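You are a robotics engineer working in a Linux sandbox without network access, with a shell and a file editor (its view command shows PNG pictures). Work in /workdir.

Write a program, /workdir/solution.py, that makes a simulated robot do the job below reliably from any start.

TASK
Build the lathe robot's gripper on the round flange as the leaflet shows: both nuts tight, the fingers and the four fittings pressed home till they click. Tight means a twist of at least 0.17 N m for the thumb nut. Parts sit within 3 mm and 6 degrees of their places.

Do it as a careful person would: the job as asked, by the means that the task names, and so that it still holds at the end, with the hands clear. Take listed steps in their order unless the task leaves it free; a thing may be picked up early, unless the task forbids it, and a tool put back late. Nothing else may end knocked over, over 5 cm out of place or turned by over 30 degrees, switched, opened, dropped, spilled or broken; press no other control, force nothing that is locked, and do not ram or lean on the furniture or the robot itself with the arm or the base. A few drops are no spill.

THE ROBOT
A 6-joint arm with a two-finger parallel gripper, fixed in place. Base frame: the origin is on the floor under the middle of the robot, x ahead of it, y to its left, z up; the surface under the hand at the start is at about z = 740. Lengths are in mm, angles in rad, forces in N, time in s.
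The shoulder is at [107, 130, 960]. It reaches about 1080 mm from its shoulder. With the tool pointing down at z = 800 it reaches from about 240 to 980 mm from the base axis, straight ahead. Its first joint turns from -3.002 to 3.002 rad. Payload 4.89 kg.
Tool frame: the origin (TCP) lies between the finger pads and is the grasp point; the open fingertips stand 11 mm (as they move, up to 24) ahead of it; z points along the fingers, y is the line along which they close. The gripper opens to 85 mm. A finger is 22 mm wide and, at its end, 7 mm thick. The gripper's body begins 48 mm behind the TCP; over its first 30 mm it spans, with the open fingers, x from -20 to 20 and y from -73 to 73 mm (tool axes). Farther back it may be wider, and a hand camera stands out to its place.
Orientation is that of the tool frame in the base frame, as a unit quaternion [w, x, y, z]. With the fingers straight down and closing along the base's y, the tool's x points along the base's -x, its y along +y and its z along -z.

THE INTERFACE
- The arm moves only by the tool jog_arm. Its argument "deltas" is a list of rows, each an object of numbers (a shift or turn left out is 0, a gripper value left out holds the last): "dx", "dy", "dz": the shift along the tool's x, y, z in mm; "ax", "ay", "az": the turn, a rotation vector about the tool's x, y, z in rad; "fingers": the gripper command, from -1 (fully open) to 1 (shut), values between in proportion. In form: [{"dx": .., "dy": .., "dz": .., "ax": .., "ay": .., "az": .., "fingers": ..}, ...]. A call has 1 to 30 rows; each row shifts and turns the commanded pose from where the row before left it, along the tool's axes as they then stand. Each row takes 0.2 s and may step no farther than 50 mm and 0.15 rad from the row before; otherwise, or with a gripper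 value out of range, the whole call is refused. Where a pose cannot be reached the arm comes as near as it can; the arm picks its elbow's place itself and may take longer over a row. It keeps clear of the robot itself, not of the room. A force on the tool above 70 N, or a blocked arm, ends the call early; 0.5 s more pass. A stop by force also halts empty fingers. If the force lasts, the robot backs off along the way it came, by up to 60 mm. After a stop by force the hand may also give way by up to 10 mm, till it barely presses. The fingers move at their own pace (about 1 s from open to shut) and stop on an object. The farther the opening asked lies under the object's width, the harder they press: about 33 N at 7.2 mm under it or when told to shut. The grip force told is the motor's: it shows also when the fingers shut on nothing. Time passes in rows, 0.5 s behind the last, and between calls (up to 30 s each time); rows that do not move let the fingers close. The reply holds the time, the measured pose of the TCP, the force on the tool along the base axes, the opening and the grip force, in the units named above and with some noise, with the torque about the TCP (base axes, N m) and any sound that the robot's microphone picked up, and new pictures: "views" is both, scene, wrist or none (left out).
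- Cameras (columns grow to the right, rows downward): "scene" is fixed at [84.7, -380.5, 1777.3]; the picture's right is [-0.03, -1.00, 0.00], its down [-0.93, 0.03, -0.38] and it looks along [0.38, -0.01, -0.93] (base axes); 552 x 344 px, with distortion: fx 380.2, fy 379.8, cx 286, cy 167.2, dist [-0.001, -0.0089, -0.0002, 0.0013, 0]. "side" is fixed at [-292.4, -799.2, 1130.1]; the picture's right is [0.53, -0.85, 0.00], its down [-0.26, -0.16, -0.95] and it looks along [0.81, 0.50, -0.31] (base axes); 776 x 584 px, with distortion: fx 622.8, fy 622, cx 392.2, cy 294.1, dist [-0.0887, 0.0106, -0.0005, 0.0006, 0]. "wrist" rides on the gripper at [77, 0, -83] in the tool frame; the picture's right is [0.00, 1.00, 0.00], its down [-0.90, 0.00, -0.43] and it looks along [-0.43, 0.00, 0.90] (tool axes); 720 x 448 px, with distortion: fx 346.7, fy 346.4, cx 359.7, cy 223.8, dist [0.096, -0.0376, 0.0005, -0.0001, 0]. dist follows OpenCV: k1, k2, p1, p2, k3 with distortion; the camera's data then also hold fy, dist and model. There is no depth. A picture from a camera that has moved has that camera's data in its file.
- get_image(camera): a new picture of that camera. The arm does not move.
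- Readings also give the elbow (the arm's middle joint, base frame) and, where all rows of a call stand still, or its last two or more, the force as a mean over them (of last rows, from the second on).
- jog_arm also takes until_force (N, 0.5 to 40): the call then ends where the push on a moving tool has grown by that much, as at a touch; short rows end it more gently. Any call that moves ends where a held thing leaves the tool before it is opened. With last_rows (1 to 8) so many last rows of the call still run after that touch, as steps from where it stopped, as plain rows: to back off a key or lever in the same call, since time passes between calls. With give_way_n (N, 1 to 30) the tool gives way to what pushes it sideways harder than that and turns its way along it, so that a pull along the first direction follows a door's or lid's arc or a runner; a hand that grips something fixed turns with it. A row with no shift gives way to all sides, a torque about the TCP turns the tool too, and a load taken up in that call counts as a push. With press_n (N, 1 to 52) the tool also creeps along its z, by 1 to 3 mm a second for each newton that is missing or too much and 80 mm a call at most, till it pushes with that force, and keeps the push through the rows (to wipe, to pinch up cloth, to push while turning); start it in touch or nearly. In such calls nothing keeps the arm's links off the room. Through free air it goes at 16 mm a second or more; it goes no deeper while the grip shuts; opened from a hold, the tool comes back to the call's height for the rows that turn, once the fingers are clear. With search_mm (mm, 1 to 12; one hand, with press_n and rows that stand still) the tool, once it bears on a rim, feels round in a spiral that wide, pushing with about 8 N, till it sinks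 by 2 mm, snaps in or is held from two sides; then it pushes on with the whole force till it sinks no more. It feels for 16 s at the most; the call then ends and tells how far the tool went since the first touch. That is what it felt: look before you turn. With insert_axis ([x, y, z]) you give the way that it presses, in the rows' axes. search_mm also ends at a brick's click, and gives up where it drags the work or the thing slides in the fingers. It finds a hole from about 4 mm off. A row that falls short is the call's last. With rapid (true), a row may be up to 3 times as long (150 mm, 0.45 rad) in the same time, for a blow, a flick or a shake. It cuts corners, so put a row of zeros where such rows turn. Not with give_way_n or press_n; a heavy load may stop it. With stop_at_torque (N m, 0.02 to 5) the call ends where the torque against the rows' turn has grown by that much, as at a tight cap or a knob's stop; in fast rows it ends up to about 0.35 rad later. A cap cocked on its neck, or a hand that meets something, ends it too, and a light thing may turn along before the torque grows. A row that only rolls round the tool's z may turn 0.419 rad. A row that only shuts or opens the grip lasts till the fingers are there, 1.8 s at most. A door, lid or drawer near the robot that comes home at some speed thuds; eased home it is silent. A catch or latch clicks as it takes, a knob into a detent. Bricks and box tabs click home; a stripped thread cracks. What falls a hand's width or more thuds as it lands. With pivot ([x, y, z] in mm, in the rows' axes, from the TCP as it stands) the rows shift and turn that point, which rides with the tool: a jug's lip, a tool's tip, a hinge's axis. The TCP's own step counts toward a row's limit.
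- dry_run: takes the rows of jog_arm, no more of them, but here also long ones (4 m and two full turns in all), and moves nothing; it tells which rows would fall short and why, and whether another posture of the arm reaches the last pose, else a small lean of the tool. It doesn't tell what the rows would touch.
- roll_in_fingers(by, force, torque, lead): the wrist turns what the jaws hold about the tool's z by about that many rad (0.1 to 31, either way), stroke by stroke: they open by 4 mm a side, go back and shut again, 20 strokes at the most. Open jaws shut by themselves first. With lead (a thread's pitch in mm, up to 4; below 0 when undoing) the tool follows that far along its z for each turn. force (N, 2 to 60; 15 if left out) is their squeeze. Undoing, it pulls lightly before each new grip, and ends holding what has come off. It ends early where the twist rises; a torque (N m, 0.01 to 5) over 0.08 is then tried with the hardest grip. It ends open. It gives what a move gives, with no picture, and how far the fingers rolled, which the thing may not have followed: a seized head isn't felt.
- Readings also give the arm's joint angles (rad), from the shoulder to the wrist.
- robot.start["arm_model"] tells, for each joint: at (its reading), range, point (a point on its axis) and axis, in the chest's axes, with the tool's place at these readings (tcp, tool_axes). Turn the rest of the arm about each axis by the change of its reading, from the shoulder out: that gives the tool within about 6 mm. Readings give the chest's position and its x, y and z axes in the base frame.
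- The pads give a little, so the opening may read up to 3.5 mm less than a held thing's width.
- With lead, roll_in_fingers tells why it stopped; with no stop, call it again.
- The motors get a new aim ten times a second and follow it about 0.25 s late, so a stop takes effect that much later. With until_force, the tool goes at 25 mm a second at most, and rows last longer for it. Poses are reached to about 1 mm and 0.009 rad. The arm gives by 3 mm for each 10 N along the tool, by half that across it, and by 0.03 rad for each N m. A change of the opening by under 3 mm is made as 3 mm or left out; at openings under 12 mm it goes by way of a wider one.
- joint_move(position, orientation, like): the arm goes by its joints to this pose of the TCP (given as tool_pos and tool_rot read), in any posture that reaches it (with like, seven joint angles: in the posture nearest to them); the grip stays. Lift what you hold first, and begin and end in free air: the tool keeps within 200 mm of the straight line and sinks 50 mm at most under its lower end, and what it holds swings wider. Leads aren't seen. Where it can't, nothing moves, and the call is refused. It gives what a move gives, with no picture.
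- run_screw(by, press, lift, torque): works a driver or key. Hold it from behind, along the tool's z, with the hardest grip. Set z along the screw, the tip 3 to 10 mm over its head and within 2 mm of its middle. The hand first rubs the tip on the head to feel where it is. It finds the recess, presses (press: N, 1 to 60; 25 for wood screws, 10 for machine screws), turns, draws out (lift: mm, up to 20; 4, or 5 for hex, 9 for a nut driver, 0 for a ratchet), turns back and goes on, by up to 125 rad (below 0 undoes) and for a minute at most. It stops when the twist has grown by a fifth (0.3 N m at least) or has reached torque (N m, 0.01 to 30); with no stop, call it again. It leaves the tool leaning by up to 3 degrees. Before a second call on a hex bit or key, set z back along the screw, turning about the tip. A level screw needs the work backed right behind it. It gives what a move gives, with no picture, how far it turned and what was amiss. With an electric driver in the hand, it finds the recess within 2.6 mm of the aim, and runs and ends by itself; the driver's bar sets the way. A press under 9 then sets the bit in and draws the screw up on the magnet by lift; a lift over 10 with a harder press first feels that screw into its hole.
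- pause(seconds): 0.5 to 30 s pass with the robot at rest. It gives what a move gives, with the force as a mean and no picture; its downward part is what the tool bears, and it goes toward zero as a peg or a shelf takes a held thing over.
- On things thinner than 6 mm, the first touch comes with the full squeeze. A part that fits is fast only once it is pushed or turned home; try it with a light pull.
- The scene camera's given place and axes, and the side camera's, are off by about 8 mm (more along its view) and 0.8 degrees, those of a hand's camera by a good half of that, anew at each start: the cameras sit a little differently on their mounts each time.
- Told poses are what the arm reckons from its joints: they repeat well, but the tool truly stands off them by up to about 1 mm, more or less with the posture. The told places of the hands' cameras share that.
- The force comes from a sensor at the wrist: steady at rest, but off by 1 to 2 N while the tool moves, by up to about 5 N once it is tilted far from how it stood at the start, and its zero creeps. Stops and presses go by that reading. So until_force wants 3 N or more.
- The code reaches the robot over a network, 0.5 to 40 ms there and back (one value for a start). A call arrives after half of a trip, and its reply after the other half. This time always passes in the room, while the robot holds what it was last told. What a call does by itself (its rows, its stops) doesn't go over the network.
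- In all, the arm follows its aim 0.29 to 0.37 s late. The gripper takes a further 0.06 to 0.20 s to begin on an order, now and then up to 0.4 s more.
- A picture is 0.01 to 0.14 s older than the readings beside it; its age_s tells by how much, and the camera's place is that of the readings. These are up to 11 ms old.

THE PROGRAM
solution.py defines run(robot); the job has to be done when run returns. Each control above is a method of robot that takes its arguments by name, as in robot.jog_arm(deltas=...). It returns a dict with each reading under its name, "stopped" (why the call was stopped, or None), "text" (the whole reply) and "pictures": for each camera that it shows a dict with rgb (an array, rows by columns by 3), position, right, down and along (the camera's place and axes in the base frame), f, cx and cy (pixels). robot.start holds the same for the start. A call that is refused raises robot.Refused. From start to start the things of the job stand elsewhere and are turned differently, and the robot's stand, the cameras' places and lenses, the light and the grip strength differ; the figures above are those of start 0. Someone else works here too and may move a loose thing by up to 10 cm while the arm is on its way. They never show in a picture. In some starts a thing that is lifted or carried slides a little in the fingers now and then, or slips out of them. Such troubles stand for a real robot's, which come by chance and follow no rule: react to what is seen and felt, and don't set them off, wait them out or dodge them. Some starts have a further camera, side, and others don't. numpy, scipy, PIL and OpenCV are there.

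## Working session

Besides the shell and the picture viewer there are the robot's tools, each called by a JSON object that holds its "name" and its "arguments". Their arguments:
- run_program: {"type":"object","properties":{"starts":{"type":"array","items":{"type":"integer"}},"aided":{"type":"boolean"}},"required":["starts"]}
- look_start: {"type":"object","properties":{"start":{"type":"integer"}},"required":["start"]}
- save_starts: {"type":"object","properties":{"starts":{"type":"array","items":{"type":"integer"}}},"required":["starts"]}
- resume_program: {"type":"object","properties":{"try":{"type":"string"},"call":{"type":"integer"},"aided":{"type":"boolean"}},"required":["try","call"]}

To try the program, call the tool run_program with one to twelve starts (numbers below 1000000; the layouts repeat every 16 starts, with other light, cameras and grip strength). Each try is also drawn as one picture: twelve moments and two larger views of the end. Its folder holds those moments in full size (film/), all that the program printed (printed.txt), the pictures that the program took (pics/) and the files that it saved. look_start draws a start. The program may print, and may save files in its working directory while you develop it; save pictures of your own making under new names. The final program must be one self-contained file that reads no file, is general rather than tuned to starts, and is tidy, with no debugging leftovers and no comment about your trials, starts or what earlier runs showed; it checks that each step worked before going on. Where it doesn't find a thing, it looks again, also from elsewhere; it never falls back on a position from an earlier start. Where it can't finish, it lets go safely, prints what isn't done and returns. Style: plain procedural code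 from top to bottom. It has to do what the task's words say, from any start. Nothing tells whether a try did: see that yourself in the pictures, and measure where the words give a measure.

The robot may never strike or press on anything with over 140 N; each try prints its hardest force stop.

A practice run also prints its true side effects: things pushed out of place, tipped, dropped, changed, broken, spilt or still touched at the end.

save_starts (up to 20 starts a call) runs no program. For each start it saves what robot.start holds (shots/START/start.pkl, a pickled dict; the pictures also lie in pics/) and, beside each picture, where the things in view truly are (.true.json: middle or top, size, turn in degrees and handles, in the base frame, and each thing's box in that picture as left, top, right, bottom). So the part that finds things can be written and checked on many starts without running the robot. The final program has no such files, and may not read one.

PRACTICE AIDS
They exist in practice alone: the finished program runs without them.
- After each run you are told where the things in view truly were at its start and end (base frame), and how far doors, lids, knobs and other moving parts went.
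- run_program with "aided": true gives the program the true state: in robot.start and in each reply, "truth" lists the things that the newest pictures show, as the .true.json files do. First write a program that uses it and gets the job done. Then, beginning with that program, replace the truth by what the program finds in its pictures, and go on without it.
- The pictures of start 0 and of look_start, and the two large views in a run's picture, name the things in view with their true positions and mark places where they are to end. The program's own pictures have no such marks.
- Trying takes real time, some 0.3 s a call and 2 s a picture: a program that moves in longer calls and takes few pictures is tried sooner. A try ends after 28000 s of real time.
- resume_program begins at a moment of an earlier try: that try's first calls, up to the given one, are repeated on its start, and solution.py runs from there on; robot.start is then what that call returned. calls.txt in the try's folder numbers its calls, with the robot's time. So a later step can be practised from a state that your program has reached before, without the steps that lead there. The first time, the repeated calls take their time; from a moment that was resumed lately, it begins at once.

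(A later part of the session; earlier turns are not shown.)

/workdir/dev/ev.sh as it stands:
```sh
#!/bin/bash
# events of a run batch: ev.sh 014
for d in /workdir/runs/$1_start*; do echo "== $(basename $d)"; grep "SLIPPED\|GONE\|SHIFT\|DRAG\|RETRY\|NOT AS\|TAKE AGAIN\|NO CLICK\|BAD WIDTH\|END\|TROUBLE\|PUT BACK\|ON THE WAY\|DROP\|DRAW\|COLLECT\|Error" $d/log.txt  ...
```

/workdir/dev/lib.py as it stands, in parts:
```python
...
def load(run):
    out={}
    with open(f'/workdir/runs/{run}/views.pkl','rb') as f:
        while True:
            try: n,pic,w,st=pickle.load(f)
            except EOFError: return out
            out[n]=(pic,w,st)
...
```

{"name": "run_program", "arguments": {"starts": [152,153,154,155,156,157,158,159]}}

```text
start 152: the program ran to its end; ended at 1722 s after 869 calls; force stops 0; side effects: none; picture: runs/027_start152/film.png
truly, at the start (base frame, mm): coil spring middle [937.0, -191.0, 747.0], turned 32.0 degrees; cylinder housing middle [645.0, -63.0, 755.0], turned -27.0 degrees; piston middle [859.0, -254.0, 758.0], turned -146.0 degrees; jaw guide middle [464.0, -235.0, 752.0], turned 93.0 degrees; brass wedge middle [778.0, -36.0, 748.0], turned 22.0 degrees; cover plate middle [807.0, -170.0, 744.0], turned -136.0 degrees; sliding jaw middle [351.0, -419.0, 761.0], turned 69.0 degrees; grip pad middle [393.0, -689.0, 756.0], turned -118.0 degrees; sliding jaw middle [681.0, -372.0, 761.0], turned -174.0 degrees; grip pad middle [275.0, -476.0, 756.0], turned 162.0 degrees; gripper finger middle [409.0, -437.0, 764.0], turned 42.0 degrees; thumb nut middle [508.0, -624.0, 756.0], turned 29.0 degrees; gripper finger middle [456.0, -470.0, 764.0], turned 89.0 degrees; thumb nut middle [366.0, -622.0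, 756.0], turned 42.0 degrees; red air valve middle [731.0, -274.0, 760.0], turned 20.0 degrees; brass nozzle middle [500.0, -525.0, 784.0], turned -135.0 degrees
truly, at the end (base frame, mm): coil spring middle [594.0, -311.0, 783.0], turned 48.0 degrees; cylinder housing middle [594.0, -311.0, 791.0], turned 45.0 degrees; piston middle [593.0, -311.0, 808.0], turned -174.0 degrees; jaw guide middle [593.0, -311.0, 818.0], turned 45.0 degrees; brass wedge middle [593.0, -312.0, 820.0], turned 45.0 degrees; cover plate middle [594.0, -311.0, 834.0], turned -135.0 degrees; sliding jaw middle [607.0, -297.0, 833.0], turned 45.0 degrees; grip pad middle [604.0, -300.0, 874.0], turned 45.0 degrees; sliding jaw middle [578.0, -326.0, 833.0], turned -135.0 degrees; grip pad middle [580.0, -323.0, 874.0], turned -135.0 degrees; gripper finger middle [608.0, -295.0, 862.0], turned 45.0 degrees; thumb nut middle [557.0, -348.0, 854.0], turned -59.0 degrees; gripper finger middle [577.0, -327.0, 862.0], turned -135.0 degrees; thumb nut middle [631.0, -274.0, 854.0], turned 111.0 degrees; red air valve middle [535.0, -297.0, 783.0], turned 7.0 degrees; brass nozzle middle [653.0, -325.0, 802.0], turned -121.0 degrees
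The gripper is built.

start 153: the program ran to its end; ended at 1273 s after 680 calls; force stops 0; side effects: none; picture: runs/027_start153/film.png
truly, at the start (base frame, mm): coil spring middle [525.0, -291.0, 747.0], turned 168.0 degrees; cylinder housing middle [562.0, -108.0, 755.0], turned 131.0 degrees; piston middle [862.0, -308.0, 758.0], turned 120.0 degrees; jaw guide middle [646.0, -306.0, 752.0], turned -165.0 degrees; brass wedge middle [627.0, -16.0, 748.0], turned -21.0 degrees; cover plate middle [729.0, -131.0, 744.0], turned -30.0 degrees; sliding jaw middle [363.0, -251.0, 761.0], turned -108.0 degrees; grip pad middle [248.0, -509.0, 756.0], turned -99.0 degrees; sliding jaw middle [93.0, -686.0, 761.0], turned -166.0 degrees; grip pad middle [305.0, -522.0, 756.0], turned 63.0 degrees; gripper finger middle [236.0, -413.0, 764.0], turned -44.0 degrees; thumb nut middle [333.0, -407.0, 756.0], turned -32.0 degrees; gripper finger middle [171.0, -723.0, 764.0], turned 22.0 degrees; thumb nut middle [191.0, -456.0, 756.0], turned -160.0 degrees; red air valve middle [386.0, -504.0, 760.0], turned -29.0 degrees; brass nozzle middle [359.0, -596.0, 784.0], turned -135.0 degrees
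truly, at the end (base frame, mm): coil spring middle [453.0, -382.0, 783.0], turned 62.0 degrees; cylinder housing middle [452.0, -382.0, 791.0], turned 45.0 degrees; piston middle [453.0, -382.0, 808.0], turned 44.0 degrees; jaw guide middle [453.0, -382.0, 818.0], turned 45.0 degrees; brass wedge middle [453.0, -382.0, 820.0], turned -135.0 degrees; cover plate middle [453.0, -382.0, 834.0], turned -135.0 degrees; sliding jaw middle [439.0, -397.0, 833.0], turned -135.0 degrees; grip pad middle [465.0, -370.0, 874.0], turned 45.0 degrees; sliding jaw middle [468.0, -367.0, 833.0], turned 45.0 degrees; grip pad middle [442.0, -394.0, 874.0], turned -135.0 degrees; gripper finger middle [438.0, -398.0, 862.0], turned -135.0 degrees; thumb nut middle [416.0, -419.0, 854.0], turned -134.0 degrees; gripper finger middle [469.0, -365.0, 862.0], turned 45.0 degrees; thumb nut middle [489.0, -345.0, 854.0], turned -101.0 degrees; red air valve middle [393.0, -368.0, 783.0], turned -14.0 degrees; brass nozzle middle [512.0, -396.0, 802.0], turned -119.0 degrees
The gripper is built.

start 154: the program ran to its end; ended at 1293 s after 637 calls; force stops 0; side effects: none; picture: runs/027_start154/film.png
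truly, at the start (base frame, mm): coil spring middle [686.0, 14.0, 747.0], turned -11.0 degrees; cylinder housing middle [618.0, -120.0, 755.0], turned 54.0 degrees; piston middle [789.0, 62.0, 758.0], turned 93.0 degrees; jaw guide middle [735.0, -198.0, 752.0], turned -151.0 degrees; brass wedge middle [893.0, -174.0, 748.0], turned 115.0 degrees; cover plate middle [824.0, -271.0, 744.0], turned -124.0 degrees; sliding jaw middle [536.0, -592.0, 761.0], turned 157.0 degrees; grip pad middle [435.0, -248.0, 756.0], turned 111.0 degrees; sliding jaw middle [761.0, -354.0, 761.0], turned -160.0 degrees; grip pad middle [607.0, -446.0, 756.0], turned -72.0 degrees; gripper finger middle [683.0, -434.0, 764.0], turned 5.0 degrees; thumb nut middle [274.0, -445.0, 756.0], turned -48.0 degrees; gripper finger middle [421.0, -634.0, 764.0], turned 126.0 degrees; thumb nut middle [558.0, -422.0, 756.0], turned 50.0 degrees; red air valve middle [476.0, -416.0, 760.0], turned -35.0 degrees; brass nozzle middle [500.0, -525.0, 784.0], turned -135.0 degrees
truly, at the end (base frame, mm): coil spring middle [594.0, -311.0, 783.0], turned 4.0 degrees; cylinder housing middle [594.0, -311.0, 791.0], turned 45.0 degrees; piston middle [594.0, -312.0, 808.0], turned 50.0 degrees; jaw guide middle [594.0, -311.0, 818.0], turned -135.0 degrees; brass wedge middle [594.0, -312.0, 820.0], turned -134.0 degrees; cover plate middle [594.0, -312.0, 834.0], turned -135.0 degrees; sliding jaw middle [608.0, -297.0, 833.0], turned 45.0 degrees; grip pad middle [605.0, -300.0, 874.0], turned 44.0 degrees; sliding jaw middle [579.0, -326.0, 833.0], turned -135.0 degrees; grip pad middle [582.0, -324.0, 874.0], turned -135.0 degrees; gripper finger middle [578.0, -328.0, 862.0], turned -135.0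 degrees; thumb nut middle [631.0, -274.0, 854.0], turned 28.0 degrees; gripper finger middle [609.0, -296.0, 862.0], turned 46.0 degrees; thumb nut middle [557.0, -348.0, 854.0], turned 169.0 degrees; red air valve middle [535.0, -297.0, 783.0], turned -20.0 degrees; brass nozzle middle [653.0, -325.0, 802.0], turned -121.0 degrees
The gripper is built.

start 155: the program ran to its end; ended at 1307 s after 644 calls; force stops 0; side effects: none; picture: runs/027_start155/film.png
truly, at the start (base frame, mm): coil spring middle [707.0, -15.0, 747.0], turned 139.0 degrees; cylinder housing middle [587.0, -115.0, 755.0], turned 153.0 degrees; piston middle [811.0, -40.0, 758.0], turned -74.0 degrees; jaw guide middle [773.0, -236.0, 752.0], turned 6.0 degrees; brass wedge middle [470.0, -282.0, 748.0], turned -14.0 degrees; cover plate middle [958.0, -87.0, 744.0], turned 118.0 degrees; sliding jaw middle [331.0, -553.0, 761.0], turned -94.0 degrees; grip pad middle [368.0, -372.0, 756.0], turned 19.0 degrees; sliding jaw middle [236.0, -445.0, 761.0], turned -18.0 degrees; grip pad middle [211.0, -577.0, 756.0], turned -146.0 degrees; gripper finger middle [504.0, -452.0, 764.0], turned 137.0 degrees; thumb nut middle [555.0, -441.0, 756.0], turned -136.0 degrees; gripper finger middle [408.0, -539.0, 764.0], turned 171.0 degrees; thumb nut middle [617.0, -431.0, 756.0], turned -21.0 degrees; red air valve middle [534.0, -233.0, 760.0], turned -175.0 degrees; brass nozzle middle [465.0, -560.0, 784.0], turned -135.0 degrees
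truly, at the end (base frame, mm): coil spring middle [558.0, -346.0, 783.0], turned 154.0 degrees; cylinder housing middle [559.0, -347.0, 791.0], turned 45.0 degrees; piston middle [559.0, -346.0, 808.0], turned -105.0 degrees; jaw guide middle [559.0, -346.0, 818.0], turned -135.0 degrees; brass wedge middle [559.0, -347.0, 820.0], turned -135.0 degrees; cover plate middle [558.0, -346.0, 834.0], turned 45.0 degrees; sliding jaw middle [544.0, -362.0, 833.0], turned -135.0 degrees; grip pad middle [547.0, -359.0, 874.0], turned -136.0 degrees; sliding jaw middle [573.0, -331.0, 833.0], turned 45.0 degrees; grip pad middle [571.0, -333.0, 874.0], turned 45.0 degrees; gripper finger middle [575.0, -330.0, 862.0], turned 45.0 degrees; thumb nut middle [522.0, -383.0, 854.0], turned -15.0 degrees; gripper finger middle [542.0, -363.0, 862.0], turned -135.0 degrees; thumb nut middle [596.0, -309.0, 854.0], turned -138.0 degrees; red air valve middle [499.0, -332.0, 783.0], turned -174.0 degrees; brass nozzle middle [618.0, -360.0, 802.0], turned -120.0 degrees
The gripper is built.

start 156: the program ran to its end; ended at 1312 s after 715 calls; force stops 0; side effects: none; picture: runs/027_start156/film.png
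truly, at the start (base frame, mm): coil spring middle [920.0, -428.0, 747.0], turned -122.0 degrees; cylinder housing middle [591.0, -229.0, 755.0], turned 91.0 degrees; piston middle [877.0, -170.0, 758.0], turned -110.0 degrees; jaw guide middle [780.0, -276.0, 752.0], turned -109.0 degrees; brass wedge middle [912.0, -278.0, 748.0], turned -56.0 degrees; cover plate middle [848.0, -393.0, 744.0], turned -146.0 degrees; sliding jaw middle [347.0, -442.0, 761.0], turned 70.0 degrees; grip pad middle [737.0, -541.0, 756.0], turned 129.0 degrees; sliding jaw middle [424.0, -458.0, 761.0], turned 99.0 degrees; grip pad middle [459.0, -418.0, 756.0], turned -35.0 degrees; gripper finger middle [344.0, -711.0, 764.0], turned -74.0 degrees; thumb nut middle [541.0, -321.0, 756.0], turned 140.0 degrees; gripper finger middle [617.0, -663.0, 764.0], turned -57.0 degrees; thumb nut middle [540.0, -742.0, 756.0], turned -8.0 degrees; red air valve middle [292.0, -505.0, 760.0], turned -107.0 degrees; brass nozzle middle [536.0, -631.0, 784.0], turned -135.0 degrees
truly, at the end (base frame, mm): coil spring middle [630.0, -417.0, 783.0], turned -94.0 degrees; cylinder housing middle [630.0, -418.0, 791.0], turned 45.0 degrees; piston middle [630.0, -417.0, 808.0], turned -141.0 degrees; jaw guide middle [629.0, -417.0, 818.0], turned -135.0 degrees; brass wedge middle [630.0, -417.0, 820.0], turned -134.0 degrees; cover plate middle [629.0, -417.0, 834.0], turned 45.0 degrees; sliding jaw middle [645.0, -402.0, 833.0], turned 46.0 degrees; grip pad middle [642.0, -405.0, 874.0], turned 45.0 degrees; sliding jaw middle [615.0, -432.0, 833.0], turned -135.0 degrees; grip pad middle [617.0, -429.0, 874.0], turned -136.0 degrees; gripper finger middle [646.0, -401.0, 862.0],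 turned 46.0 degrees; thumb nut middle [593.0, -454.0, 854.0], turned 43.0 degrees; gripper finger middle [614.0, -433.0, 862.0], turned -135.0 degrees; thumb nut middle [666.0, -380.0, 854.0], turned 55.0 degrees; red air valve middle [570.0, -403.0, 783.0], turned -78.0 degrees; brass nozzle middle [689.0, -431.0, 802.0], turned -120.0 degrees
The gripper is built.

start 157: the program ran to its end; ended at 1302 s after 633 calls; force stops 0; side effects: none; picture: runs/027_start157/film.png
truly, at the start (base frame, mm): coil spring middle [859.0, -125.0, 747.0], turned 84.0 degrees; cylinder housing middle [598.0, -136.0, 755.0], turned -167.0 degrees; piston middle [533.0, -263.0, 758.0], turned -95.0 degrees; jaw guide middle [677.0, -420.0, 752.0], turned -136.0 degrees; brass wedge middle [757.0, 7.0, 748.0], turned 40.0 degrees; cover plate middle [804.0, -221.0, 744.0], turned -35.0 degrees; sliding jaw middle [410.0, -428.0, 761.0], turned 141.0 degrees; grip pad middle [261.0, -540.0, 756.0], turned 44.0 degrees; sliding jaw middle [498.0, -662.0, 761.0], turned 179.0 degrees; grip pad middle [362.0, -329.0, 756.0], turned 154.0 degrees; gripper finger middle [252.0, -476.0, 764.0], turned -172.0 degrees; thumb nut middle [408.0, -541.0, 756.0], turned 125.0 degrees; gripper finger middle [436.0, -204.0, 764.0], turned -177.0 degrees; thumb nut middle [301.0, -445.0, 756.0], turned -99.0 degrees; red air valve middle [209.0, -507.0, 760.0], turned -122.0 degrees; brass nozzle middle [465.0, -560.0, 784.0], turned -135.0 degrees
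truly, at the end (base frame, mm): coil spring middle [559.0, -346.0, 783.0], turned 99.0 degrees; cylinder housing middle [559.0, -347.0, 791.0], turned 45.0 degrees; piston middle [558.0, -347.0, 808.0], turned 118.0 degrees; jaw guide middle [559.0, -347.0, 818.0], turned 45.0 degrees; brass wedge middle [559.0, -347.0, 820.0], turned -135.0 degrees; cover plate middle [559.0, -347.0, 834.0], turned -135.0 degrees; sliding jaw middle [543.0, -363.0, 833.0], turned -135.0 degrees; grip pad middle [571.0, -335.0, 874.0], turned 45.0 degrees; sliding jaw middle [573.0, -332.0, 833.0], turned 45.0 degrees; grip pad middle [546.0, -360.0, 874.0], turned -133.0 degrees; gripper finger middle [574.0, -331.0, 862.0], turned 45.0 degrees; thumb nut middle [522.0, -383.0, 854.0], turned 46.0 degrees; gripper finger middle [542.0, -364.0, 862.0], turned -135.0 degrees; thumb nut middle [595.0, -310.0, 854.0], turned -21.0 degrees; red air valve middle [499.0, -332.0, 783.0], turned -61.0 degrees; brass nozzle middle [618.0, -361.0, 802.0], turned -120.0 degrees
The gripper is built.

start 158: the program ran to its end; ended at 1295 s after 642 calls; force stops 0; side effects: none; picture: runs/027_start158/film.png
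truly, at the start (base frame, mm): coil spring middle [731.0, 5.0, 747.0], turned 180.0 degrees; cylinder housing middle [457.0, -238.0, 755.0], turned -168.0 degrees; piston middle [552.0, -166.0, 758.0], turned 118.0 degrees; jaw guide middle [663.0, -142.0, 752.0], turned -67.0 degrees; brass wedge middle [797.0, -308.0, 748.0], turned -59.0 degrees; cover plate middle [904.0, -303.0, 744.0], turned 140.0 degrees; sliding jaw middle [523.0, -113.0, 761.0], turned -116.0 degrees; grip pad middle [363.0, -385.0, 756.0], turned -75.0 degrees; sliding jaw middle [463.0, -425.0, 761.0], turned -35.0 degrees; grip pad middle [196.0, -413.0, 756.0], turned -48.0 degrees; gripper finger middle [308.0, -539.0, 764.0], turned -46.0 degrees; thumb nut middle [161.0, -445.0, 756.0], turned -170.0 degrees; gripper finger middle [253.0, -461.0, 764.0], turned -171.0 degrees; thumb nut middle [476.0, -722.0, 756.0], turned -128.0 degrees; red air valve middle [737.0, -297.0, 760.0], turned 83.0 degrees; brass nozzle middle [465.0, -560.0, 784.0], turned -135.0 degrees
truly, at the end (base frame, mm): coil spring middle [558.0, -347.0, 783.0], turned -165.0 degrees; cylinder housing middle [558.0, -347.0, 791.0], turned 45.0 degrees; piston middle [558.0, -347.0, 808.0], turned 101.0 degrees; jaw guide middle [559.0, -346.0, 818.0], turned -134.0 degrees; brass wedge middle [558.0, -347.0, 820.0], turned -135.0 degrees; cover plate middle [559.0, -347.0, 834.0], turned 45.0 degrees; sliding jaw middle [543.0, -362.0, 833.0], turned -134.0 degrees; grip pad middle [546.0, -359.0, 874.0], turned -135.0 degrees; sliding jaw middle [572.0, -332.0, 833.0], turned 45.0 degrees; grip pad middle [569.0, -335.0, 874.0], turned 46.0 degrees; gripper finger middle [542.0, -363.0, 862.0],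 turned -135.0 degrees; thumb nut middle [522.0, -383.0, 854.0], turned 146.0 degrees; gripper finger middle [573.0, -331.0, 862.0], turned 45.0 degrees; thumb nut middle [596.0, -309.0, 854.0], turned -121.0 degrees; red air valve middle [499.0, -332.0, 783.0], turned 69.0 degrees; brass nozzle middle [618.0, -360.0, 802.0], turned -121.0 degrees
The gripper is built.

start 159: the program ran to its end; ended at 1304 s after 667 calls; force stops 0; side effects: none; picture: runs/027_start159/film.png
truly, at the start (base frame, mm): coil spring middle [951.0, -253.0, 747.0], turned 57.0 degrees; cylinder housing middle [532.0, -269.0, 755.0], turned -38.0 degrees; piston middle [692.0, -107.0, 758.0], turned 162.0 degrees; jaw guide middle [667.0, -234.0, 752.0], turned -109.0 degrees; brass wedge middle [803.0, -360.0, 748.0], turned 15.0 degrees; cover plate middle [718.0, -439.0, 744.0], turned 49.0 degrees; sliding jaw middle [485.0, -347.0, 761.0], turned -7.0 degrees; grip pad middle [587.0, -600.0, 756.0], turned -135.0 degrees; sliding jaw middle [520.0, -816.0, 761.0], turned 109.0 degrees; grip pad middle [258.0, -580.0, 756.0], turned -110.0 degrees; gripper finger middle [432.0, -549.0, 764.0], turned 28.0 degrees; thumb nut middle [493.0, -585.0, 756.0], turned 86.0 degrees; gripper finger middle [484.0, -437.0, 764.0], turned -39.0 degrees; thumb nut middle [610.0, -552.0, 756.0], turned -7.0 degrees; red air valve middle [302.0, -489.0, 760.0], turned 148.0 degrees; brass nozzle middle [501.0, -666.0, 784.0], turned -135.0 degrees
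truly, at the end (base frame, mm): coil spring middle [594.0, -452.0, 783.0], turned -19.0 degrees; cylinder housing middle [594.0, -452.0, 791.0], turned -135.0 degrees; piston middle [594.0, -452.0, 808.0], turned 132.0 degrees; jaw guide middle [594.0, -452.0, 818.0], turned -135.0 degrees; brass wedge middle [595.0, -452.0, 820.0], turned -135.0 degrees; cover plate middle [594.0, -452.0, 834.0], turned -135.0 degrees; sliding jaw middle [580.0, -466.0, 833.0], turned -135.0 degrees; grip pad middle [583.0, -464.0, 874.0], turned -135.0 degrees; sliding jaw middle [609.0, -436.0, 833.0], turned 45.0 degrees; grip pad middle [606.0, -439.0, 874.0], turned 45.0 degrees; gripper finger middle [610.0, -435.0, 862.0], turned 45.0 degrees; thumb nut middle [631.0, -416.0, 854.0], turned -3.0 degrees; gripper finger middle [578.0, -468.0, 862.0], turned -135.0 degrees; thumb nut middle [557.0, -489.0, 854.0], turned 98.0 degrees; red air valve middle [535.0, -438.0, 783.0], turned 161.0 degrees; brass nozzle middle [654.0, -466.0, 802.0], turned -122.0 degrees
The gripper is built.
```

```bash
cd /workdir; bash dev/ev.sh 027 | cut -c1-900; for d in runs/02[57]_start*; do echo -n "$(grep -c snap $d/log.txt)/$(grep -c 'rose to the torque' $d/log.txt) "; done; grep -h "heard" runs/02[57]_*/log.txt | sed 's/.*heard/heard/' | cut -c1-60 | sed 's/[0-9.]\+/N/g' | sort | uniq -c
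```

```text
== 027_start152
SLIPPED piston [-90.78 59.04 88. ] [-226.81 147. -36. ];SHIFT jaw guide 56.0 [-188.35 -158.34 27. ] 0.0 [50. 40.01];SHIFT jaw guide 56.0 [-180. -150. -36.] 1.0 [50. 40.01];SHIFT jaw 13.9 [-220. -110. -36.] 1.0 [0.81 0.81];SLIPPED jaw [ 73.67 -21.41 104.2 ] [248.88 -95.54 -36. ];SHIFT jaw 41.5 [497.97 -60.38 -24. ] 0.0 [1.49 0.81];SLIPPED jaw [-86.4 -46.35 82.4 ] [-220.48 -109.44 -36. ];SHIFT jaw 16.0 [-200. -130. -36.] 1.0 [46.68 30.01];SHIFT jaw 24.24 [480. -50. -36.] 1.0 [50. 40.01];SLIPPED finger [124.06 5.36 55.6 ] [214.51 11.86 -36. ];END 1721.6 real 1396 rss 394
== 027_start153
SLIPPED wedge [-381.92 -135.26 -5.3 ] [-381.53 -135.45 -36. ];SLIPPED nut [ 237.26 -132.53 34.5 ] [ 236.83 -132.39 -36. ];SHIFT nut 14.29 [ 375.93 -145.7 -25.03] 0.0 [40.01 50. ];SHIFT nut 21.94 [ 360. -150. -36.] 1.0 [37.89 40.01];END 1273.3 real 1077 rss 325
== 027_start154
NOT AS IT WAS cover;GONE cover;SHIFT finger 28.0 [480. 110. -36.] 1.0 [10.03 10.03];END 1292.7 real 1073 rss 320
== 027_start155
SHIFT finger 28.0 [-180. -150. -36.] 1.0 [20.02 20.02];END 1307.2 real 1177 rss 324
== 027_start156
SHIFT spring 21.04 [-340. -150. -36.] 1.0 [10.03 10.03];BAD WIDTH 0.0;GONE pad;SHIFT pad 26.0 [-244.06 25.11 -26.7 ] 0.0 [0.81 0.81];SHIFT pad 26.0 [-240. 10. -4.7] -1.0 [40.01 50. ];NOT AS IT WAS pad;SHIFT pad 26.0 [-240. 10. -4.7] -1.0 [40.01 50. ];END 1312.3 real 1158 rss 327
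== 027_start157
SHIFT piston 9.97 [-180. -150. -36.] 1.0 [0.81 0.81];DRAW OUT 10.99;END 1302.5 real 1064 rss 323
== 027_start158
SHIFT jaw 13.9 [460. -10. -36.] 1.0 [0.81 0.81];SHIFT nut 21.94 [480. 90. -36.] 1.0 [10.03 10.03];END 1295.3 real 1134 rss 369
== 027_start159
SHIFT spring 21.04 [-420. -70. -36.] 1.0 [10.03 10.03];SHIFT jaw 16.0 [440. -10. -36.] 1.0 [10.03 10.03];SLIPPED jaw [414.55 31.84 -5.3 ] [309.35 204.65 -36. ];SHIFT cover 56.0 [-240. 30. -36.] 1.0 [0.81 0.81];DRAW OUT 14.92;END 1303.6 real 1113 rss 371
6/3 6/3 6/3 6/3 6/3 6/3 6/3 6/3 6/3 6/3 6/3 6/3 6/3 6/3 6/3 6/3      96 heard: snap
      2 heard: thud
```

{"name": "run_program", "arguments": {"starts": [160,162,164,166,168,170,172,174]}}

```text
start 160: the program ran to its end; ended at 1308 s after 616 calls; force stops 0; side effects: none; picture: runs/028_start160/film.png
truly, at the start (base frame, mm): coil spring middle [528.0, -79.0, 747.0], turned -7.0 degrees; cylinder housing middle [425.0, -221.0, 755.0], turned -149.0 degrees; piston middle [775.0, -152.0, 758.0], turned -176.0 degrees; jaw guide middle [615.0, -212.0, 752.0], turned 60.0 degrees; brass wedge middle [757.0, -221.0, 748.0], turned 81.0 degrees; cover plate middle [652.0, 4.0, 744.0], turned -56.0 degrees; sliding jaw middle [592.0, -337.0, 761.0], turned 31.0 degrees; grip pad middle [361.0, -371.0, 756.0], turned 38.0 degrees; sliding jaw middle [309.0, -510.0, 761.0], turned -20.0 degrees; grip pad middle [127.0, -534.0, 756.0], turned -129.0 degrees; gripper finger middle [400.0, -697.0, 764.0], turned 105.0 degrees; thumb nut middle [410.0, -419.0, 756.0], turned 38.0 degrees; gripper finger middle [330.0, -695.0, 764.0], turned -152.0 degrees; thumb nut middle [224.0, -561.0, 756.0], turned -13.0 degrees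; red air valve middle [407.0, -607.0, 760.0], turned -120.0 degrees; brass nozzle middle [394.0, -560.0, 784.0], turned -135.0 degrees
truly, at the end (base frame, mm): coil spring middle [487.0, -346.0, 783.0], turned -53.0 degrees; cylinder housing middle [488.0, -347.0, 791.0], turned 45.0 degrees; piston middle [489.0, -347.0, 808.0], turned 139.0 degrees; jaw guide middle [488.0, -347.0, 818.0], turned 45.0 degrees; brass wedge middle [488.0, -347.0, 820.0], turned 45.0 degrees; cover plate middle [489.0, -346.0, 834.0], turned -135.0 degrees; sliding jaw middle [473.0, -362.0, 833.0], turned -135.0 degrees; grip pad middle [476.0, -360.0, 874.0], turned -135.0 degrees; sliding jaw middle [503.0, -332.0, 833.0], turned 44.0 degrees; grip pad middle [501.0, -335.0, 874.0], turned 44.0 degrees; gripper finger middle [472.0, -364.0, 862.0], turned -135.0 degrees; thumb nut middle [451.0, -383.0, 854.0], turned -140.0 degrees; gripper finger middle [505.0, -331.0, 862.0], turned 44.0 degrees; thumb nut middle [525.0, -310.0, 854.0], turned -72.0 degrees; red air valve middle [429.0, -332.0, 783.0], turned -120.0 degrees; brass nozzle middle [547.0, -360.0, 802.0], turned -105.0 degrees
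The gripper is built.

start 162: the program ran to its end; ended at 1484 s after 771 calls; force stops 0; side effects: none; picture: runs/028_start162/film.png
truly, at the start (base frame, mm): coil spring middle [960.0, -293.0, 747.0], turned -51.0 degrees; cylinder housing middle [596.0, -162.0, 755.0], turned 61.0 degrees; piston middle [821.0, -172.0, 758.0], turned 171.0 degrees; jaw guide middle [446.0, -312.0, 752.0], turned -153.0 degrees; brass wedge middle [779.0, -342.0, 748.0], turned 22.0 degrees; cover plate middle [681.0, -294.0, 744.0], turned -129.0 degrees; sliding jaw middle [334.0, -620.0, 761.0], turned 138.0 degrees; grip pad middle [611.0, -752.0, 756.0], turned 5.0 degrees; sliding jaw middle [476.0, -532.0, 761.0], turned -176.0 degrees; grip pad middle [243.0, -572.0, 756.0], turned 78.0 degrees; gripper finger middle [648.0, -505.0, 764.0], turned -7.0 degrees; thumb nut middle [543.0, -529.0, 756.0], turned 168.0 degrees; gripper finger middle [414.0, -433.0, 764.0], turned 131.0 degrees; thumb nut middle [263.0, -699.0, 756.0], turned 30.0 degrees; red air valve middle [542.0, -262.0, 760.0], turned 92.0 degrees; brass nozzle middle [465.0, -631.0, 784.0], turned -135.0 degrees
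truly, at the end (base frame, mm): coil spring middle [559.0, -417.0, 783.0], turned -126.0 degrees; cylinder housing middle [558.0, -417.0, 791.0], turned 45.0 degrees; piston middle [559.0, -417.0, 808.0], turned 141.0 degrees; jaw guide middle [559.0, -417.0, 818.0], turned 45.0 degrees; brass wedge middle [559.0, -416.0, 820.0], turned -134.0 degrees; cover plate middle [558.0, -417.0, 834.0], turned -135.0 degrees; sliding jaw middle [574.0, -401.0, 833.0], turned 45.0 degrees; grip pad middle [571.0, -404.0, 874.0], turned 45.0 degrees; sliding jaw middle [544.0, -432.0, 833.0], turned -135.0 degrees; grip pad middle [547.0, -430.0, 874.0], turned -135.0 degrees; gripper finger middle [542.0, -433.0, 862.0], turned -135.0 degrees; thumb nut middle [522.0, -454.0, 854.0], turned 136.0 degrees; gripper finger middle [575.0, -400.0, 862.0], turned 45.0 degrees; thumb nut middle [596.0, -380.0, 854.0], turned -61.0 degrees; red air valve middle [499.0, -403.0, 783.0], turned 83.0 degrees; brass nozzle middle [618.0, -431.0, 802.0], turned -104.0 degrees
The gripper is built.

start 164: the program ran to its end; ended at 1466 s after 780 calls; force stops 0; side effects: none; picture: runs/028_start164/film.png
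truly, at the start (base frame, mm): coil spring middle [710.0, -285.0, 747.0], turned -114.0 degrees; cylinder housing middle [967.0, -156.0, 755.0], turned -159.0 degrees; piston middle [829.0, -160.0, 758.0], turned 154.0 degrees; jaw guide middle [840.0, -347.0, 752.0], turned -81.0 degrees; brass wedge middle [894.0, -98.0, 748.0], turned 92.0 degrees; cover plate middle [586.0, -341.0, 744.0], turned 8.0 degrees; sliding jaw middle [533.0, -801.0, 761.0], turned 52.0 degrees; grip pad middle [467.0, -734.0, 756.0], turned -151.0 degrees; sliding jaw middle [364.0, -581.0, 761.0], turned 138.0 degrees; grip pad middle [691.0, -626.0, 756.0], turned -157.0 degrees; gripper finger middle [730.0, -187.0, 764.0], turned -149.0 degrees; thumb nut middle [402.0, -618.0, 756.0], turned 150.0 degrees; gripper finger middle [479.0, -548.0, 764.0], turned 171.0 degrees; thumb nut middle [478.0, -427.0, 756.0], turned -68.0 degrees; red air valve middle [649.0, -800.0, 760.0], turned 60.0 degrees; brass nozzle middle [606.0, -631.0, 784.0], turned -135.0 degrees
truly, at the end (base frame, mm): coil spring middle [700.0, -417.0, 783.0], turned -69.0 degrees; cylinder housing middle [700.0, -417.0, 791.0], turned -135.0 degrees; piston middle [700.0, -417.0, 808.0], turned 125.0 degrees; jaw guide middle [700.0, -417.0, 818.0], turned 45.0 degrees; brass wedge middle [701.0, -417.0, 820.0], turned -135.0 degrees; cover plate middle [700.0, -417.0, 834.0], turned 45.0 degrees; sliding jaw middle [715.0, -402.0, 833.0], turned 45.0 degrees; grip pad middle [712.0, -405.0, 874.0], turned 45.0 degrees; sliding jaw middle [685.0, -432.0, 833.0], turned -134.0 degrees; grip pad middle [688.0, -430.0, 874.0], turned -135.0 degrees; gripper finger middle [717.0, -401.0, 862.0], turned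 45.0 degrees; thumb nut middle [737.0, -380.0, 854.0], turned -132.0 degrees; gripper finger middle [684.0, -434.0, 862.0], turned -135.0 degrees; thumb nut middle [663.0, -454.0, 854.0], turned -158.0 degrees; red air valve middle [641.0, -403.0, 783.0], turned 78.0 degrees; brass nozzle middle [759.0, -431.0, 802.0], turned -120.0 degrees
The gripper is built.

start 166: the program ran to its end; ended at 1379 s after 700 calls; force stops 0; side effects: none; picture: runs/028_start166/film.png
truly, at the start (base frame, mm): coil spring middle [705.0, -401.0, 747.0], turned 67.0 degrees; cylinder housing middle [734.0, -260.0, 755.0], turned 9.0 degrees; piston middle [1025.0, -277.0, 758.0], turned -56.0 degrees; jaw guide middle [945.0, -111.0, 752.0], turned 130.0 degrees; brass wedge middle [846.0, -111.0, 748.0], turned 26.0 degrees; cover plate middle [868.0, -386.0, 744.0], turned 170.0 degrees; sliding jaw middle [535.0, -722.0, 761.0], turned 13.0 degrees; grip pad middle [471.0, -615.0, 756.0], turned -65.0 degrees; sliding jaw middle [607.0, -609.0, 761.0], turned -108.0 degrees; grip pad middle [564.0, -561.0, 756.0], turned -74.0 degrees; gripper finger middle [452.0, -331.0, 764.0], turned -29.0 degrees; thumb nut middle [585.0, -656.0, 756.0], turned -78.0 degrees; gripper finger middle [754.0, -487.0, 764.0], turned -40.0 degrees; thumb nut middle [444.0, -491.0, 756.0], turned -141.0 degrees; red air valve middle [642.0, -320.0, 760.0], turned -177.0 degrees; brass nozzle middle [500.0, -666.0, 784.0], turned -135.0 degrees
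truly, at the end (base frame, mm): coil spring middle [594.0, -452.0, 783.0], turned 127.0 degrees; cylinder housing middle [594.0, -452.0, 791.0], turned -135.0 degrees; piston middle [594.0, -452.0, 808.0], turned -99.0 degrees; jaw guide middle [594.0, -452.0, 818.0], turned 45.0 degrees; brass wedge middle [595.0, -452.0, 820.0], turned -135.0 degrees; cover plate middle [594.0, -452.0, 834.0], turned 45.0 degrees; sliding jaw middle [609.0, -437.0, 833.0], turned 45.0 degrees; grip pad middle [582.0, -464.0, 874.0], turned -135.0 degrees; sliding jaw middle [579.0, -467.0, 833.0], turned -135.0 degrees; grip pad middle [606.0, -439.0, 874.0], turned 45.0 degrees; gripper finger middle [610.0, -436.0, 862.0], turned 44.0 degrees; thumb nut middle [631.0, -416.0, 854.0], turned -168.0 degrees; gripper finger middle [578.0, -468.0, 862.0], turned -135.0 degrees; thumb nut middle [557.0, -489.0, 854.0], turned 130.0 degrees; red air valve middle [535.0, -438.0, 783.0], turned 167.0 degrees; brass nozzle middle [653.0, -467.0, 802.0], turned -120.0 degrees
The gripper is built.

start 168: the program ran to its end; ended at 1284 s after 643 calls; force stops 0; side effects: none; picture: runs/028_start168/film.png
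truly, at the start (base frame, mm): coil spring middle [937.0, -191.0, 747.0], turned 32.0 degrees; cylinder housing middle [645.0, -63.0, 755.0], turned -27.0 degrees; piston middle [859.0, -254.0, 758.0], turned -146.0 degrees; jaw guide middle [464.0, -235.0, 752.0], turned 93.0 degrees; brass wedge middle [778.0, -36.0, 748.0], turned 22.0 degrees; cover plate middle [807.0, -170.0, 744.0], turned -136.0 degrees; sliding jaw middle [351.0, -419.0, 761.0], turned 69.0 degrees; grip pad middle [393.0, -689.0, 756.0], turned -118.0 degrees; sliding jaw middle [681.0, -372.0, 761.0], turned -174.0 degrees; grip pad middle [275.0, -476.0, 756.0], turned 162.0 degrees; gripper finger middle [409.0, -437.0, 764.0], turned 42.0 degrees; thumb nut middle [508.0, -624.0, 756.0], turned 29.0 degrees; gripper finger middle [456.0, -470.0, 764.0], turned 89.0 degrees; thumb nut middle [366.0, -622.0, 756.0], turned 42.0 degrees; red air valve middle [731.0, -274.0, 760.0], turned 20.0 degrees; brass nozzle middle [500.0, -525.0, 784.0], turned -135.0 degrees
truly, at the end (base frame, mm): coil spring middle [594.0, -311.0, 783.0], turned 47.0 degrees; cylinder housing middle [594.0, -311.0, 791.0], turned 45.0 degrees; piston middle [594.0, -311.0, 808.0], turned -159.0 degrees; jaw guide middle [594.0, -311.0, 818.0], turned -135.0 degrees; brass wedge middle [595.0, -311.0, 820.0], turned 45.0 degrees; cover plate middle [595.0, -311.0, 834.0], turned -135.0 degrees; sliding jaw middle [579.0, -326.0, 833.0], turned -135.0 degrees; grip pad middle [606.0, -299.0, 874.0], turned 45.0 degrees; sliding jaw middle [609.0, -296.0, 833.0], turned 45.0 degrees; grip pad middle [582.0, -323.0, 874.0], turned -135.0 degrees; gripper finger middle [611.0, -295.0, 862.0], turned 45.0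 degrees; thumb nut middle [557.0, -348.0, 854.0], turned -61.0 degrees; gripper finger middle [578.0, -327.0, 862.0], turned -135.0 degrees; thumb nut middle [631.0, -274.0, 854.0], turned 123.0 degrees; red air valve middle [535.0, -297.0, 783.0], turned 6.0 degrees; brass nozzle middle [653.0, -325.0, 802.0], turned -120.0 degrees
The gripper is built.

start 170: the program ran to its end; ended at 1334 s after 670 calls; force stops 0; side effects: none; picture: runs/028_start170/film.png
truly, at the start (base frame, mm): coil spring middle [686.0, 14.0, 747.0], turned -11.0 degrees; cylinder housing middle [619.0, -120.0, 755.0], turned 54.0 degrees; piston middle [789.0, 62.0, 758.0], turned 94.0 degrees; jaw guide middle [735.0, -198.0, 752.0], turned -151.0 degrees; brass wedge middle [893.0, -174.0, 748.0], turned 115.0 degrees; cover plate middle [824.0, -271.0, 744.0], turned -124.0 degrees; sliding jaw middle [537.0, -592.0, 761.0], turned 157.0 degrees; grip pad middle [435.0, -247.0, 756.0], turned 111.0 degrees; sliding jaw middle [761.0, -354.0, 761.0], turned -160.0 degrees; grip pad middle [607.0, -446.0, 756.0], turned -72.0 degrees; gripper finger middle [683.0, -434.0, 764.0], turned 5.0 degrees; thumb nut middle [274.0, -445.0, 756.0], turned -48.0 degrees; gripper finger middle [422.0, -633.0, 764.0], turned 126.0 degrees; thumb nut middle [559.0, -422.0, 756.0], turned 50.0 degrees; red air valve middle [476.0, -416.0, 760.0], turned -35.0 degrees; brass nozzle middle [500.0, -525.0, 784.0], turned -135.0 degrees
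truly, at the end (base frame, mm): coil spring middle [594.0, -311.0, 783.0], turned 4.0 degrees; cylinder housing middle [594.0, -311.0, 791.0], turned 45.0 degrees; piston middle [594.0, -311.0, 808.0], turned 52.0 degrees; jaw guide middle [594.0, -311.0, 818.0], turned -135.0 degrees; brass wedge middle [594.0, -311.0, 820.0], turned -135.0 degrees; cover plate middle [595.0, -311.0, 834.0], turned -135.0 degrees; sliding jaw middle [609.0, -295.0, 833.0], turned 45.0 degrees; grip pad middle [606.0, -298.0, 874.0], turned 45.0 degrees; sliding jaw middle [579.0, -325.0, 833.0], turned -135.0 degrees; grip pad middle [582.0, -323.0, 874.0], turned -135.0 degrees; gripper finger middle [578.0, -326.0, 862.0], turned -135.0 degrees; thumb nut middle [631.0, -274.0, 854.0], turned 23.0 degrees; gripper finger middle [611.0, -294.0, 862.0], turned 45.0 degrees; thumb nut middle [557.0, -348.0, 854.0], turned 167.0 degrees; red air valve middle [535.0, -297.0, 783.0], turned -22.0 degrees; brass nozzle middle [653.0, -325.0, 802.0], turned -120.0 degrees
The gripper is built.

start 172: the program ran to its end; ended at 1361 s after 680 calls; force stops 0; side effects: none; picture: runs/028_start172/film.png
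truly, at the start (base frame, mm): coil spring middle [920.0, -428.0, 747.0], turned -122.0 degrees; cylinder housing middle [591.0, -229.0, 755.0], turned 91.0 degrees; piston middle [877.0, -170.0, 758.0], turned -110.0 degrees; jaw guide middle [780.0, -276.0, 752.0], turned -109.0 degrees; brass wedge middle [912.0, -278.0, 748.0], turned -56.0 degrees; cover plate middle [848.0, -393.0, 744.0], turned -146.0 degrees; sliding jaw middle [347.0, -442.0, 761.0], turned 70.0 degrees; grip pad middle [737.0, -541.0, 756.0], turned 129.0 degrees; sliding jaw middle [424.0, -458.0, 761.0], turned 99.0 degrees; grip pad middle [459.0, -418.0, 756.0], turned -35.0 degrees; gripper finger middle [344.0, -711.0, 764.0], turned -74.0 degrees; thumb nut middle [541.0, -321.0, 756.0], turned 140.0 degrees; gripper finger middle [617.0, -663.0, 764.0], turned -57.0 degrees; thumb nut middle [540.0, -742.0, 756.0], turned -8.0 degrees; red air valve middle [292.0, -505.0, 760.0], turned -107.0 degrees; brass nozzle middle [536.0, -631.0, 784.0], turned -135.0 degrees
truly, at the end (base frame, mm): coil spring middle [630.0, -417.0, 783.0], turned -94.0 degrees; cylinder housing middle [629.0, -418.0, 791.0], turned 45.0 degrees; piston middle [630.0, -417.0, 808.0], turned -141.0 degrees; jaw guide middle [630.0, -417.0, 818.0], turned -135.0 degrees; brass wedge middle [630.0, -417.0, 820.0], turned -135.0 degrees; cover plate middle [630.0, -417.0, 834.0], turned 45.0 degrees; sliding jaw middle [645.0, -402.0, 833.0], turned 45.0 degrees; grip pad middle [642.0, -404.0, 874.0], turned 45.0 degrees; sliding jaw middle [616.0, -431.0, 833.0], turned -135.0 degrees; grip pad middle [618.0, -428.0, 874.0], turned -135.0 degrees; gripper finger middle [646.0, -401.0, 862.0],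 turned 45.0 degrees; thumb nut middle [593.0, -454.0, 854.0], turned 74.0 degrees; gripper finger middle [614.0, -433.0, 862.0], turned -135.0 degrees; thumb nut middle [666.0, -380.0, 854.0], turned 52.0 degrees; red air valve middle [570.0, -403.0, 783.0], turned -77.0 degrees; brass nozzle middle [689.0, -431.0, 802.0], turned -121.0 degrees
The gripper is built.

start 174: the program ran to its end; ended at 1258 s after 659 calls; force stops 0; side effects: none; picture: runs/028_start174/film.png
truly, at the start (base frame, mm): coil spring middle [731.0, 5.0, 747.0], turned 180.0 degrees; cylinder housing middle [457.0, -238.0, 755.0], turned -168.0 degrees; piston middle [552.0, -166.0, 758.0], turned 118.0 degrees; jaw guide middle [663.0, -142.0, 752.0], turned -67.0 degrees; brass wedge middle [797.0, -308.0, 748.0], turned -59.0 degrees; cover plate middle [904.0, -303.0, 744.0], turned 140.0 degrees; sliding jaw middle [523.0, -113.0, 761.0], turned -116.0 degrees; grip pad middle [363.0, -385.0, 756.0], turned -75.0 degrees; sliding jaw middle [463.0, -425.0, 761.0], turned -35.0 degrees; grip pad middle [196.0, -413.0, 756.0], turned -48.0 degrees; gripper finger middle [308.0, -539.0, 764.0], turned -46.0 degrees; thumb nut middle [161.0, -445.0, 756.0], turned -170.0 degrees; gripper finger middle [253.0, -461.0, 764.0], turned -171.0 degrees; thumb nut middle [476.0, -722.0, 756.0], turned -128.0 degrees; red air valve middle [737.0, -297.0, 760.0], turned 83.0 degrees; brass nozzle middle [465.0, -560.0, 784.0], turned -135.0 degrees
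truly, at the end (base frame, mm): coil spring middle [558.0, -346.0, 783.0], turned -166.0 degrees; cylinder housing middle [559.0, -347.0, 791.0], turned 45.0 degrees; piston middle [559.0, -347.0, 808.0], turned 105.0 degrees; jaw guide middle [559.0, -346.0, 818.0], turned -135.0 degrees; brass wedge middle [558.0, -347.0, 820.0], turned -135.0 degrees; cover plate middle [558.0, -347.0, 834.0], turned 45.0 degrees; sliding jaw middle [543.0, -362.0, 833.0], turned -135.0 degrees; grip pad middle [546.0, -359.0, 874.0], turned -135.0 degrees; sliding jaw middle [572.0, -332.0, 833.0], turned 45.0 degrees; grip pad middle [569.0, -335.0, 874.0], turned 45.0 degrees; gripper finger middle [542.0, -363.0, 862.0], turned -135.0 degrees; thumb nut middle [522.0, -383.0, 854.0], turned 136.0 degrees; gripper finger middle [574.0, -330.0, 862.0], turned 45.0 degrees; thumb nut middle [596.0, -309.0, 854.0], turned 171.0 degrees; red air valve middle [499.0, -332.0, 783.0], turned 68.0 degrees; brass nozzle middle [618.0, -360.0, 802.0], turned -120.0 degrees
The gripper is built.
```

```bash
cd /workdir; bash dev/ev.sh 028 | cut -c1-700; ls runs/027_start152 runs/027_start152/pics | head -30; cat runs/027_start152/printed.txt | head; ls start0 start0/pics; python - <<'E'
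import json,glob
f=glob.glob('/workdir/shots/0/pics/*scene*.true.json')[0]
j=json.load(open(f)); print({k:(v if k!='things' else v[6:8]) for k,v in j.items()})
E
```

```text
== 028_start160
END 1307.7 real 1071 rss 327
== 028_start162
SHIFT spring 21.04 [-480. -70. -36.] 1.0 [10.03 10.03];GONE spring;SLIPPED housing [-118.95 -88.57 53. ] [-206.58 -153.79 -36. ];SLIPPED nut [277.78 -6.76 -6.2 ] [408.15 -9.94 -36. ];SHIFT pad 26.0 [460. 30. -36.] 1.0 [10.03 10.03];SLIPPED pad [ 55.24 -13.73 144.02] [ 332.22 -114.18 -36. ];SHIFT pad 26.0 [ 260. -150. -36.] 1.0 [40.01 50. ];END 1484.5 real 1229 rss 379
== 028_start164
SLIPPED orange fitting [33.52 52.97 78.1 ] [307.68 84.52 -31. ];SHIFT orange fitting 13.96 [500. -50. -36.] 1.0 [30.34 60. ];SHIFT red valve 15.95 [500. -50. -36.] 1.0 [20.02 20.02];SHIFT housing 56.0 [500. -50. -36.] 1.0 [10.03 10.03];GONE piston;SLIPPED piston [-137.81 -46.49 22.6 ] [-272.09 -90.89 -36. ];SHIFT jaw 13.9 [500. -50. -36.] 1.0 [10.03 10.03];DRAW OUT 3.29;END 1465.7 real 1124 rss 380
== 028_start166
SHIFT piston 9.97 [-260. -50. -36.] 1.0 [30.01 30.01];SLIPPED finger [-60.15 100.94 55.5 ] [-88.68 137.2 -36. ];SHIFT pad 26.0 [ 200. -130. -36.] 1.0 [0.81 0.81];END 1379.4 real 1123 rss 358
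== 028_start168
SHIFT jaw 13.9 [-220. -110. -36.] 1.0 [0.81 0.81];END 1284.0 real 982 rss 327
== 028_start170
NOT AS IT WAS cover;SHIFT cover 56.0 [-240. -50. -36.] 1.0 [10.03 10.03];GONE cover;SHIFT finger 28.0 [480. 110. -36.] 1.0 [20.02 20.02];END 1333.8 real 1029 rss 320
== 028_start172
SHIFT spring 21.04 [-340. -150. -36.] 1.0 [10.03 10.03];NOT AS IT WAS nut;SHIFT nut 14.29 [-164.06 -145.72 -25.03] 0.0 [40.01 50. ];SHIFT nut 21.94 [-180. -150. -36.] 1.0 [40.01 50. ];END 1361.3 real 1165 rss 322
== 028_start174
SHIFT jaw 13.9 [460. -10. -36.] 1.0 [0.81 0.81];SHIFT nut 21.94 [480. 90. -36.] 1.0 [10.03 10.03];END 1257.8 real 968 rss 335
runs/027_start152:
calls.txt
film
film.png
log.txt
pics
printed.txt
sheet0.jpg
sheet1.jpg
sheet2.jpg
solution.py
views.pkl

runs/027_start152/pics:
000_scene.json
000_scene.png
000_side.json
000_side.png
000_wrist.json
000_wrist.png
001_scene.json
001_scene.png
003_wrist.json
003_wrist.png
006_wrist.json
006_wrist.png
008_wrist.json
008_wrist.png
010_wrist.json
010_wrist.png
The gripper is built.
start0:
pics

start0/pics:
000_scene.json
000_scene.png
000_side.json
000_side.png
000_wrist.json
000_wrist.png
{'time_s': 0.0, 'things': [{'name': 'sliding jaw', 'centre': [592.0, -337.0, 761.0], 'size': [24.0, 24.0, 42.0], 'yaw': 31.0, 'tilt': 0, 'foot_top_z': [740.0, 782.0], 'box': [262, 134, 274, 147]}, {'name': 'grip pad', 'centre': [361.0, -371.0, 756.0], 'size': [18.0, 26.0, 32.0], 'yaw': 38.0, 'tilt': 0, 'foot_top_z': [740.0, 772.0], 'box': [277, 211, 289, 225]}]}
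```

```bash
cd /workdir; grep -v "^    \|^photo\|^thing" runs/027_start152/log.txt | sed -n '/STEP wedge/,$p' | grep "STEP\|done\|drift\|foot\|searched" | cut -c1-110 | tail -48
```

```text
STEP wedge
  # drift [ 0.02 -0.06] 0.51
foot 9.5 [0.22 0.02]
  # done wedge 101 [ 0.11  0.04 36.08] 180.0 found 0.91 0.1
STEP jaw
  # drift [-0.18 -0.3 ] 0.47
foot 0.0 [ 0.44 -0.25]
  # done jaw 137 [21.86 -0.23 35.51] 0.0 found 0.87 -0.5
STEP jaw
  # drift [0.32 0.  ] 0.57
foot 16.39 [-0.09  0.07]
searched -0.0 [-2.43  0.55]
  # done jaw 150 [-21.08  -0.93  35.99] 180.0 found 0.58 -0.0
STEP cover
  # drift [ 0.1  -0.14] 0.49
foot 0.0 [-0.09 -0.37]
  # done cover 158 [ 0.12  0.3  53.77] 180.0 found 0.81 -0.2
STEP nut
  # drift [-0.02  0.1 ] 0.56
foot 9.3 [-0.24 -0.4 ]
  # done nut 166 [52.15 -0.03 61.8 ] 75.0 found 0.9 -0.2
STEP nut
  # drift [ 0.05 -0.15] 0.5
foot 6.1 [-0.05 -0.49]
  # done nut 174 [-51.99   0.08  61.84] -120.0 found 0.98 -0.2
STEP finger
  # drift [-0.88 -0.39] 0.86
foot 0.66 [-0.6  -0.08]
STEP finger
  # drift [-2.13 -0.78] 0.86
foot 0.7 [-0.06 -0.2 ]
STEP pad
  # drift [-1.12 -0.13] 0.8
foot -0.68 [ 0.07 -0.11]
  # done pad 204 [18.78 -0.93 82.48] -0.1 found 0.72 -0.5
STEP pad
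  # drift [-2.41 -1.3 ] 0.81
foot 19.4 [0.34 0.01]
searched -0.59 [0.53 0.08]
  # done pad 212 [-17.75  -0.95  83.16] 179.5 found 0.41 0.2
  # done pad 213 [-15.1   -1.2   82.33] -179.6 found 0.73 -0.7
```

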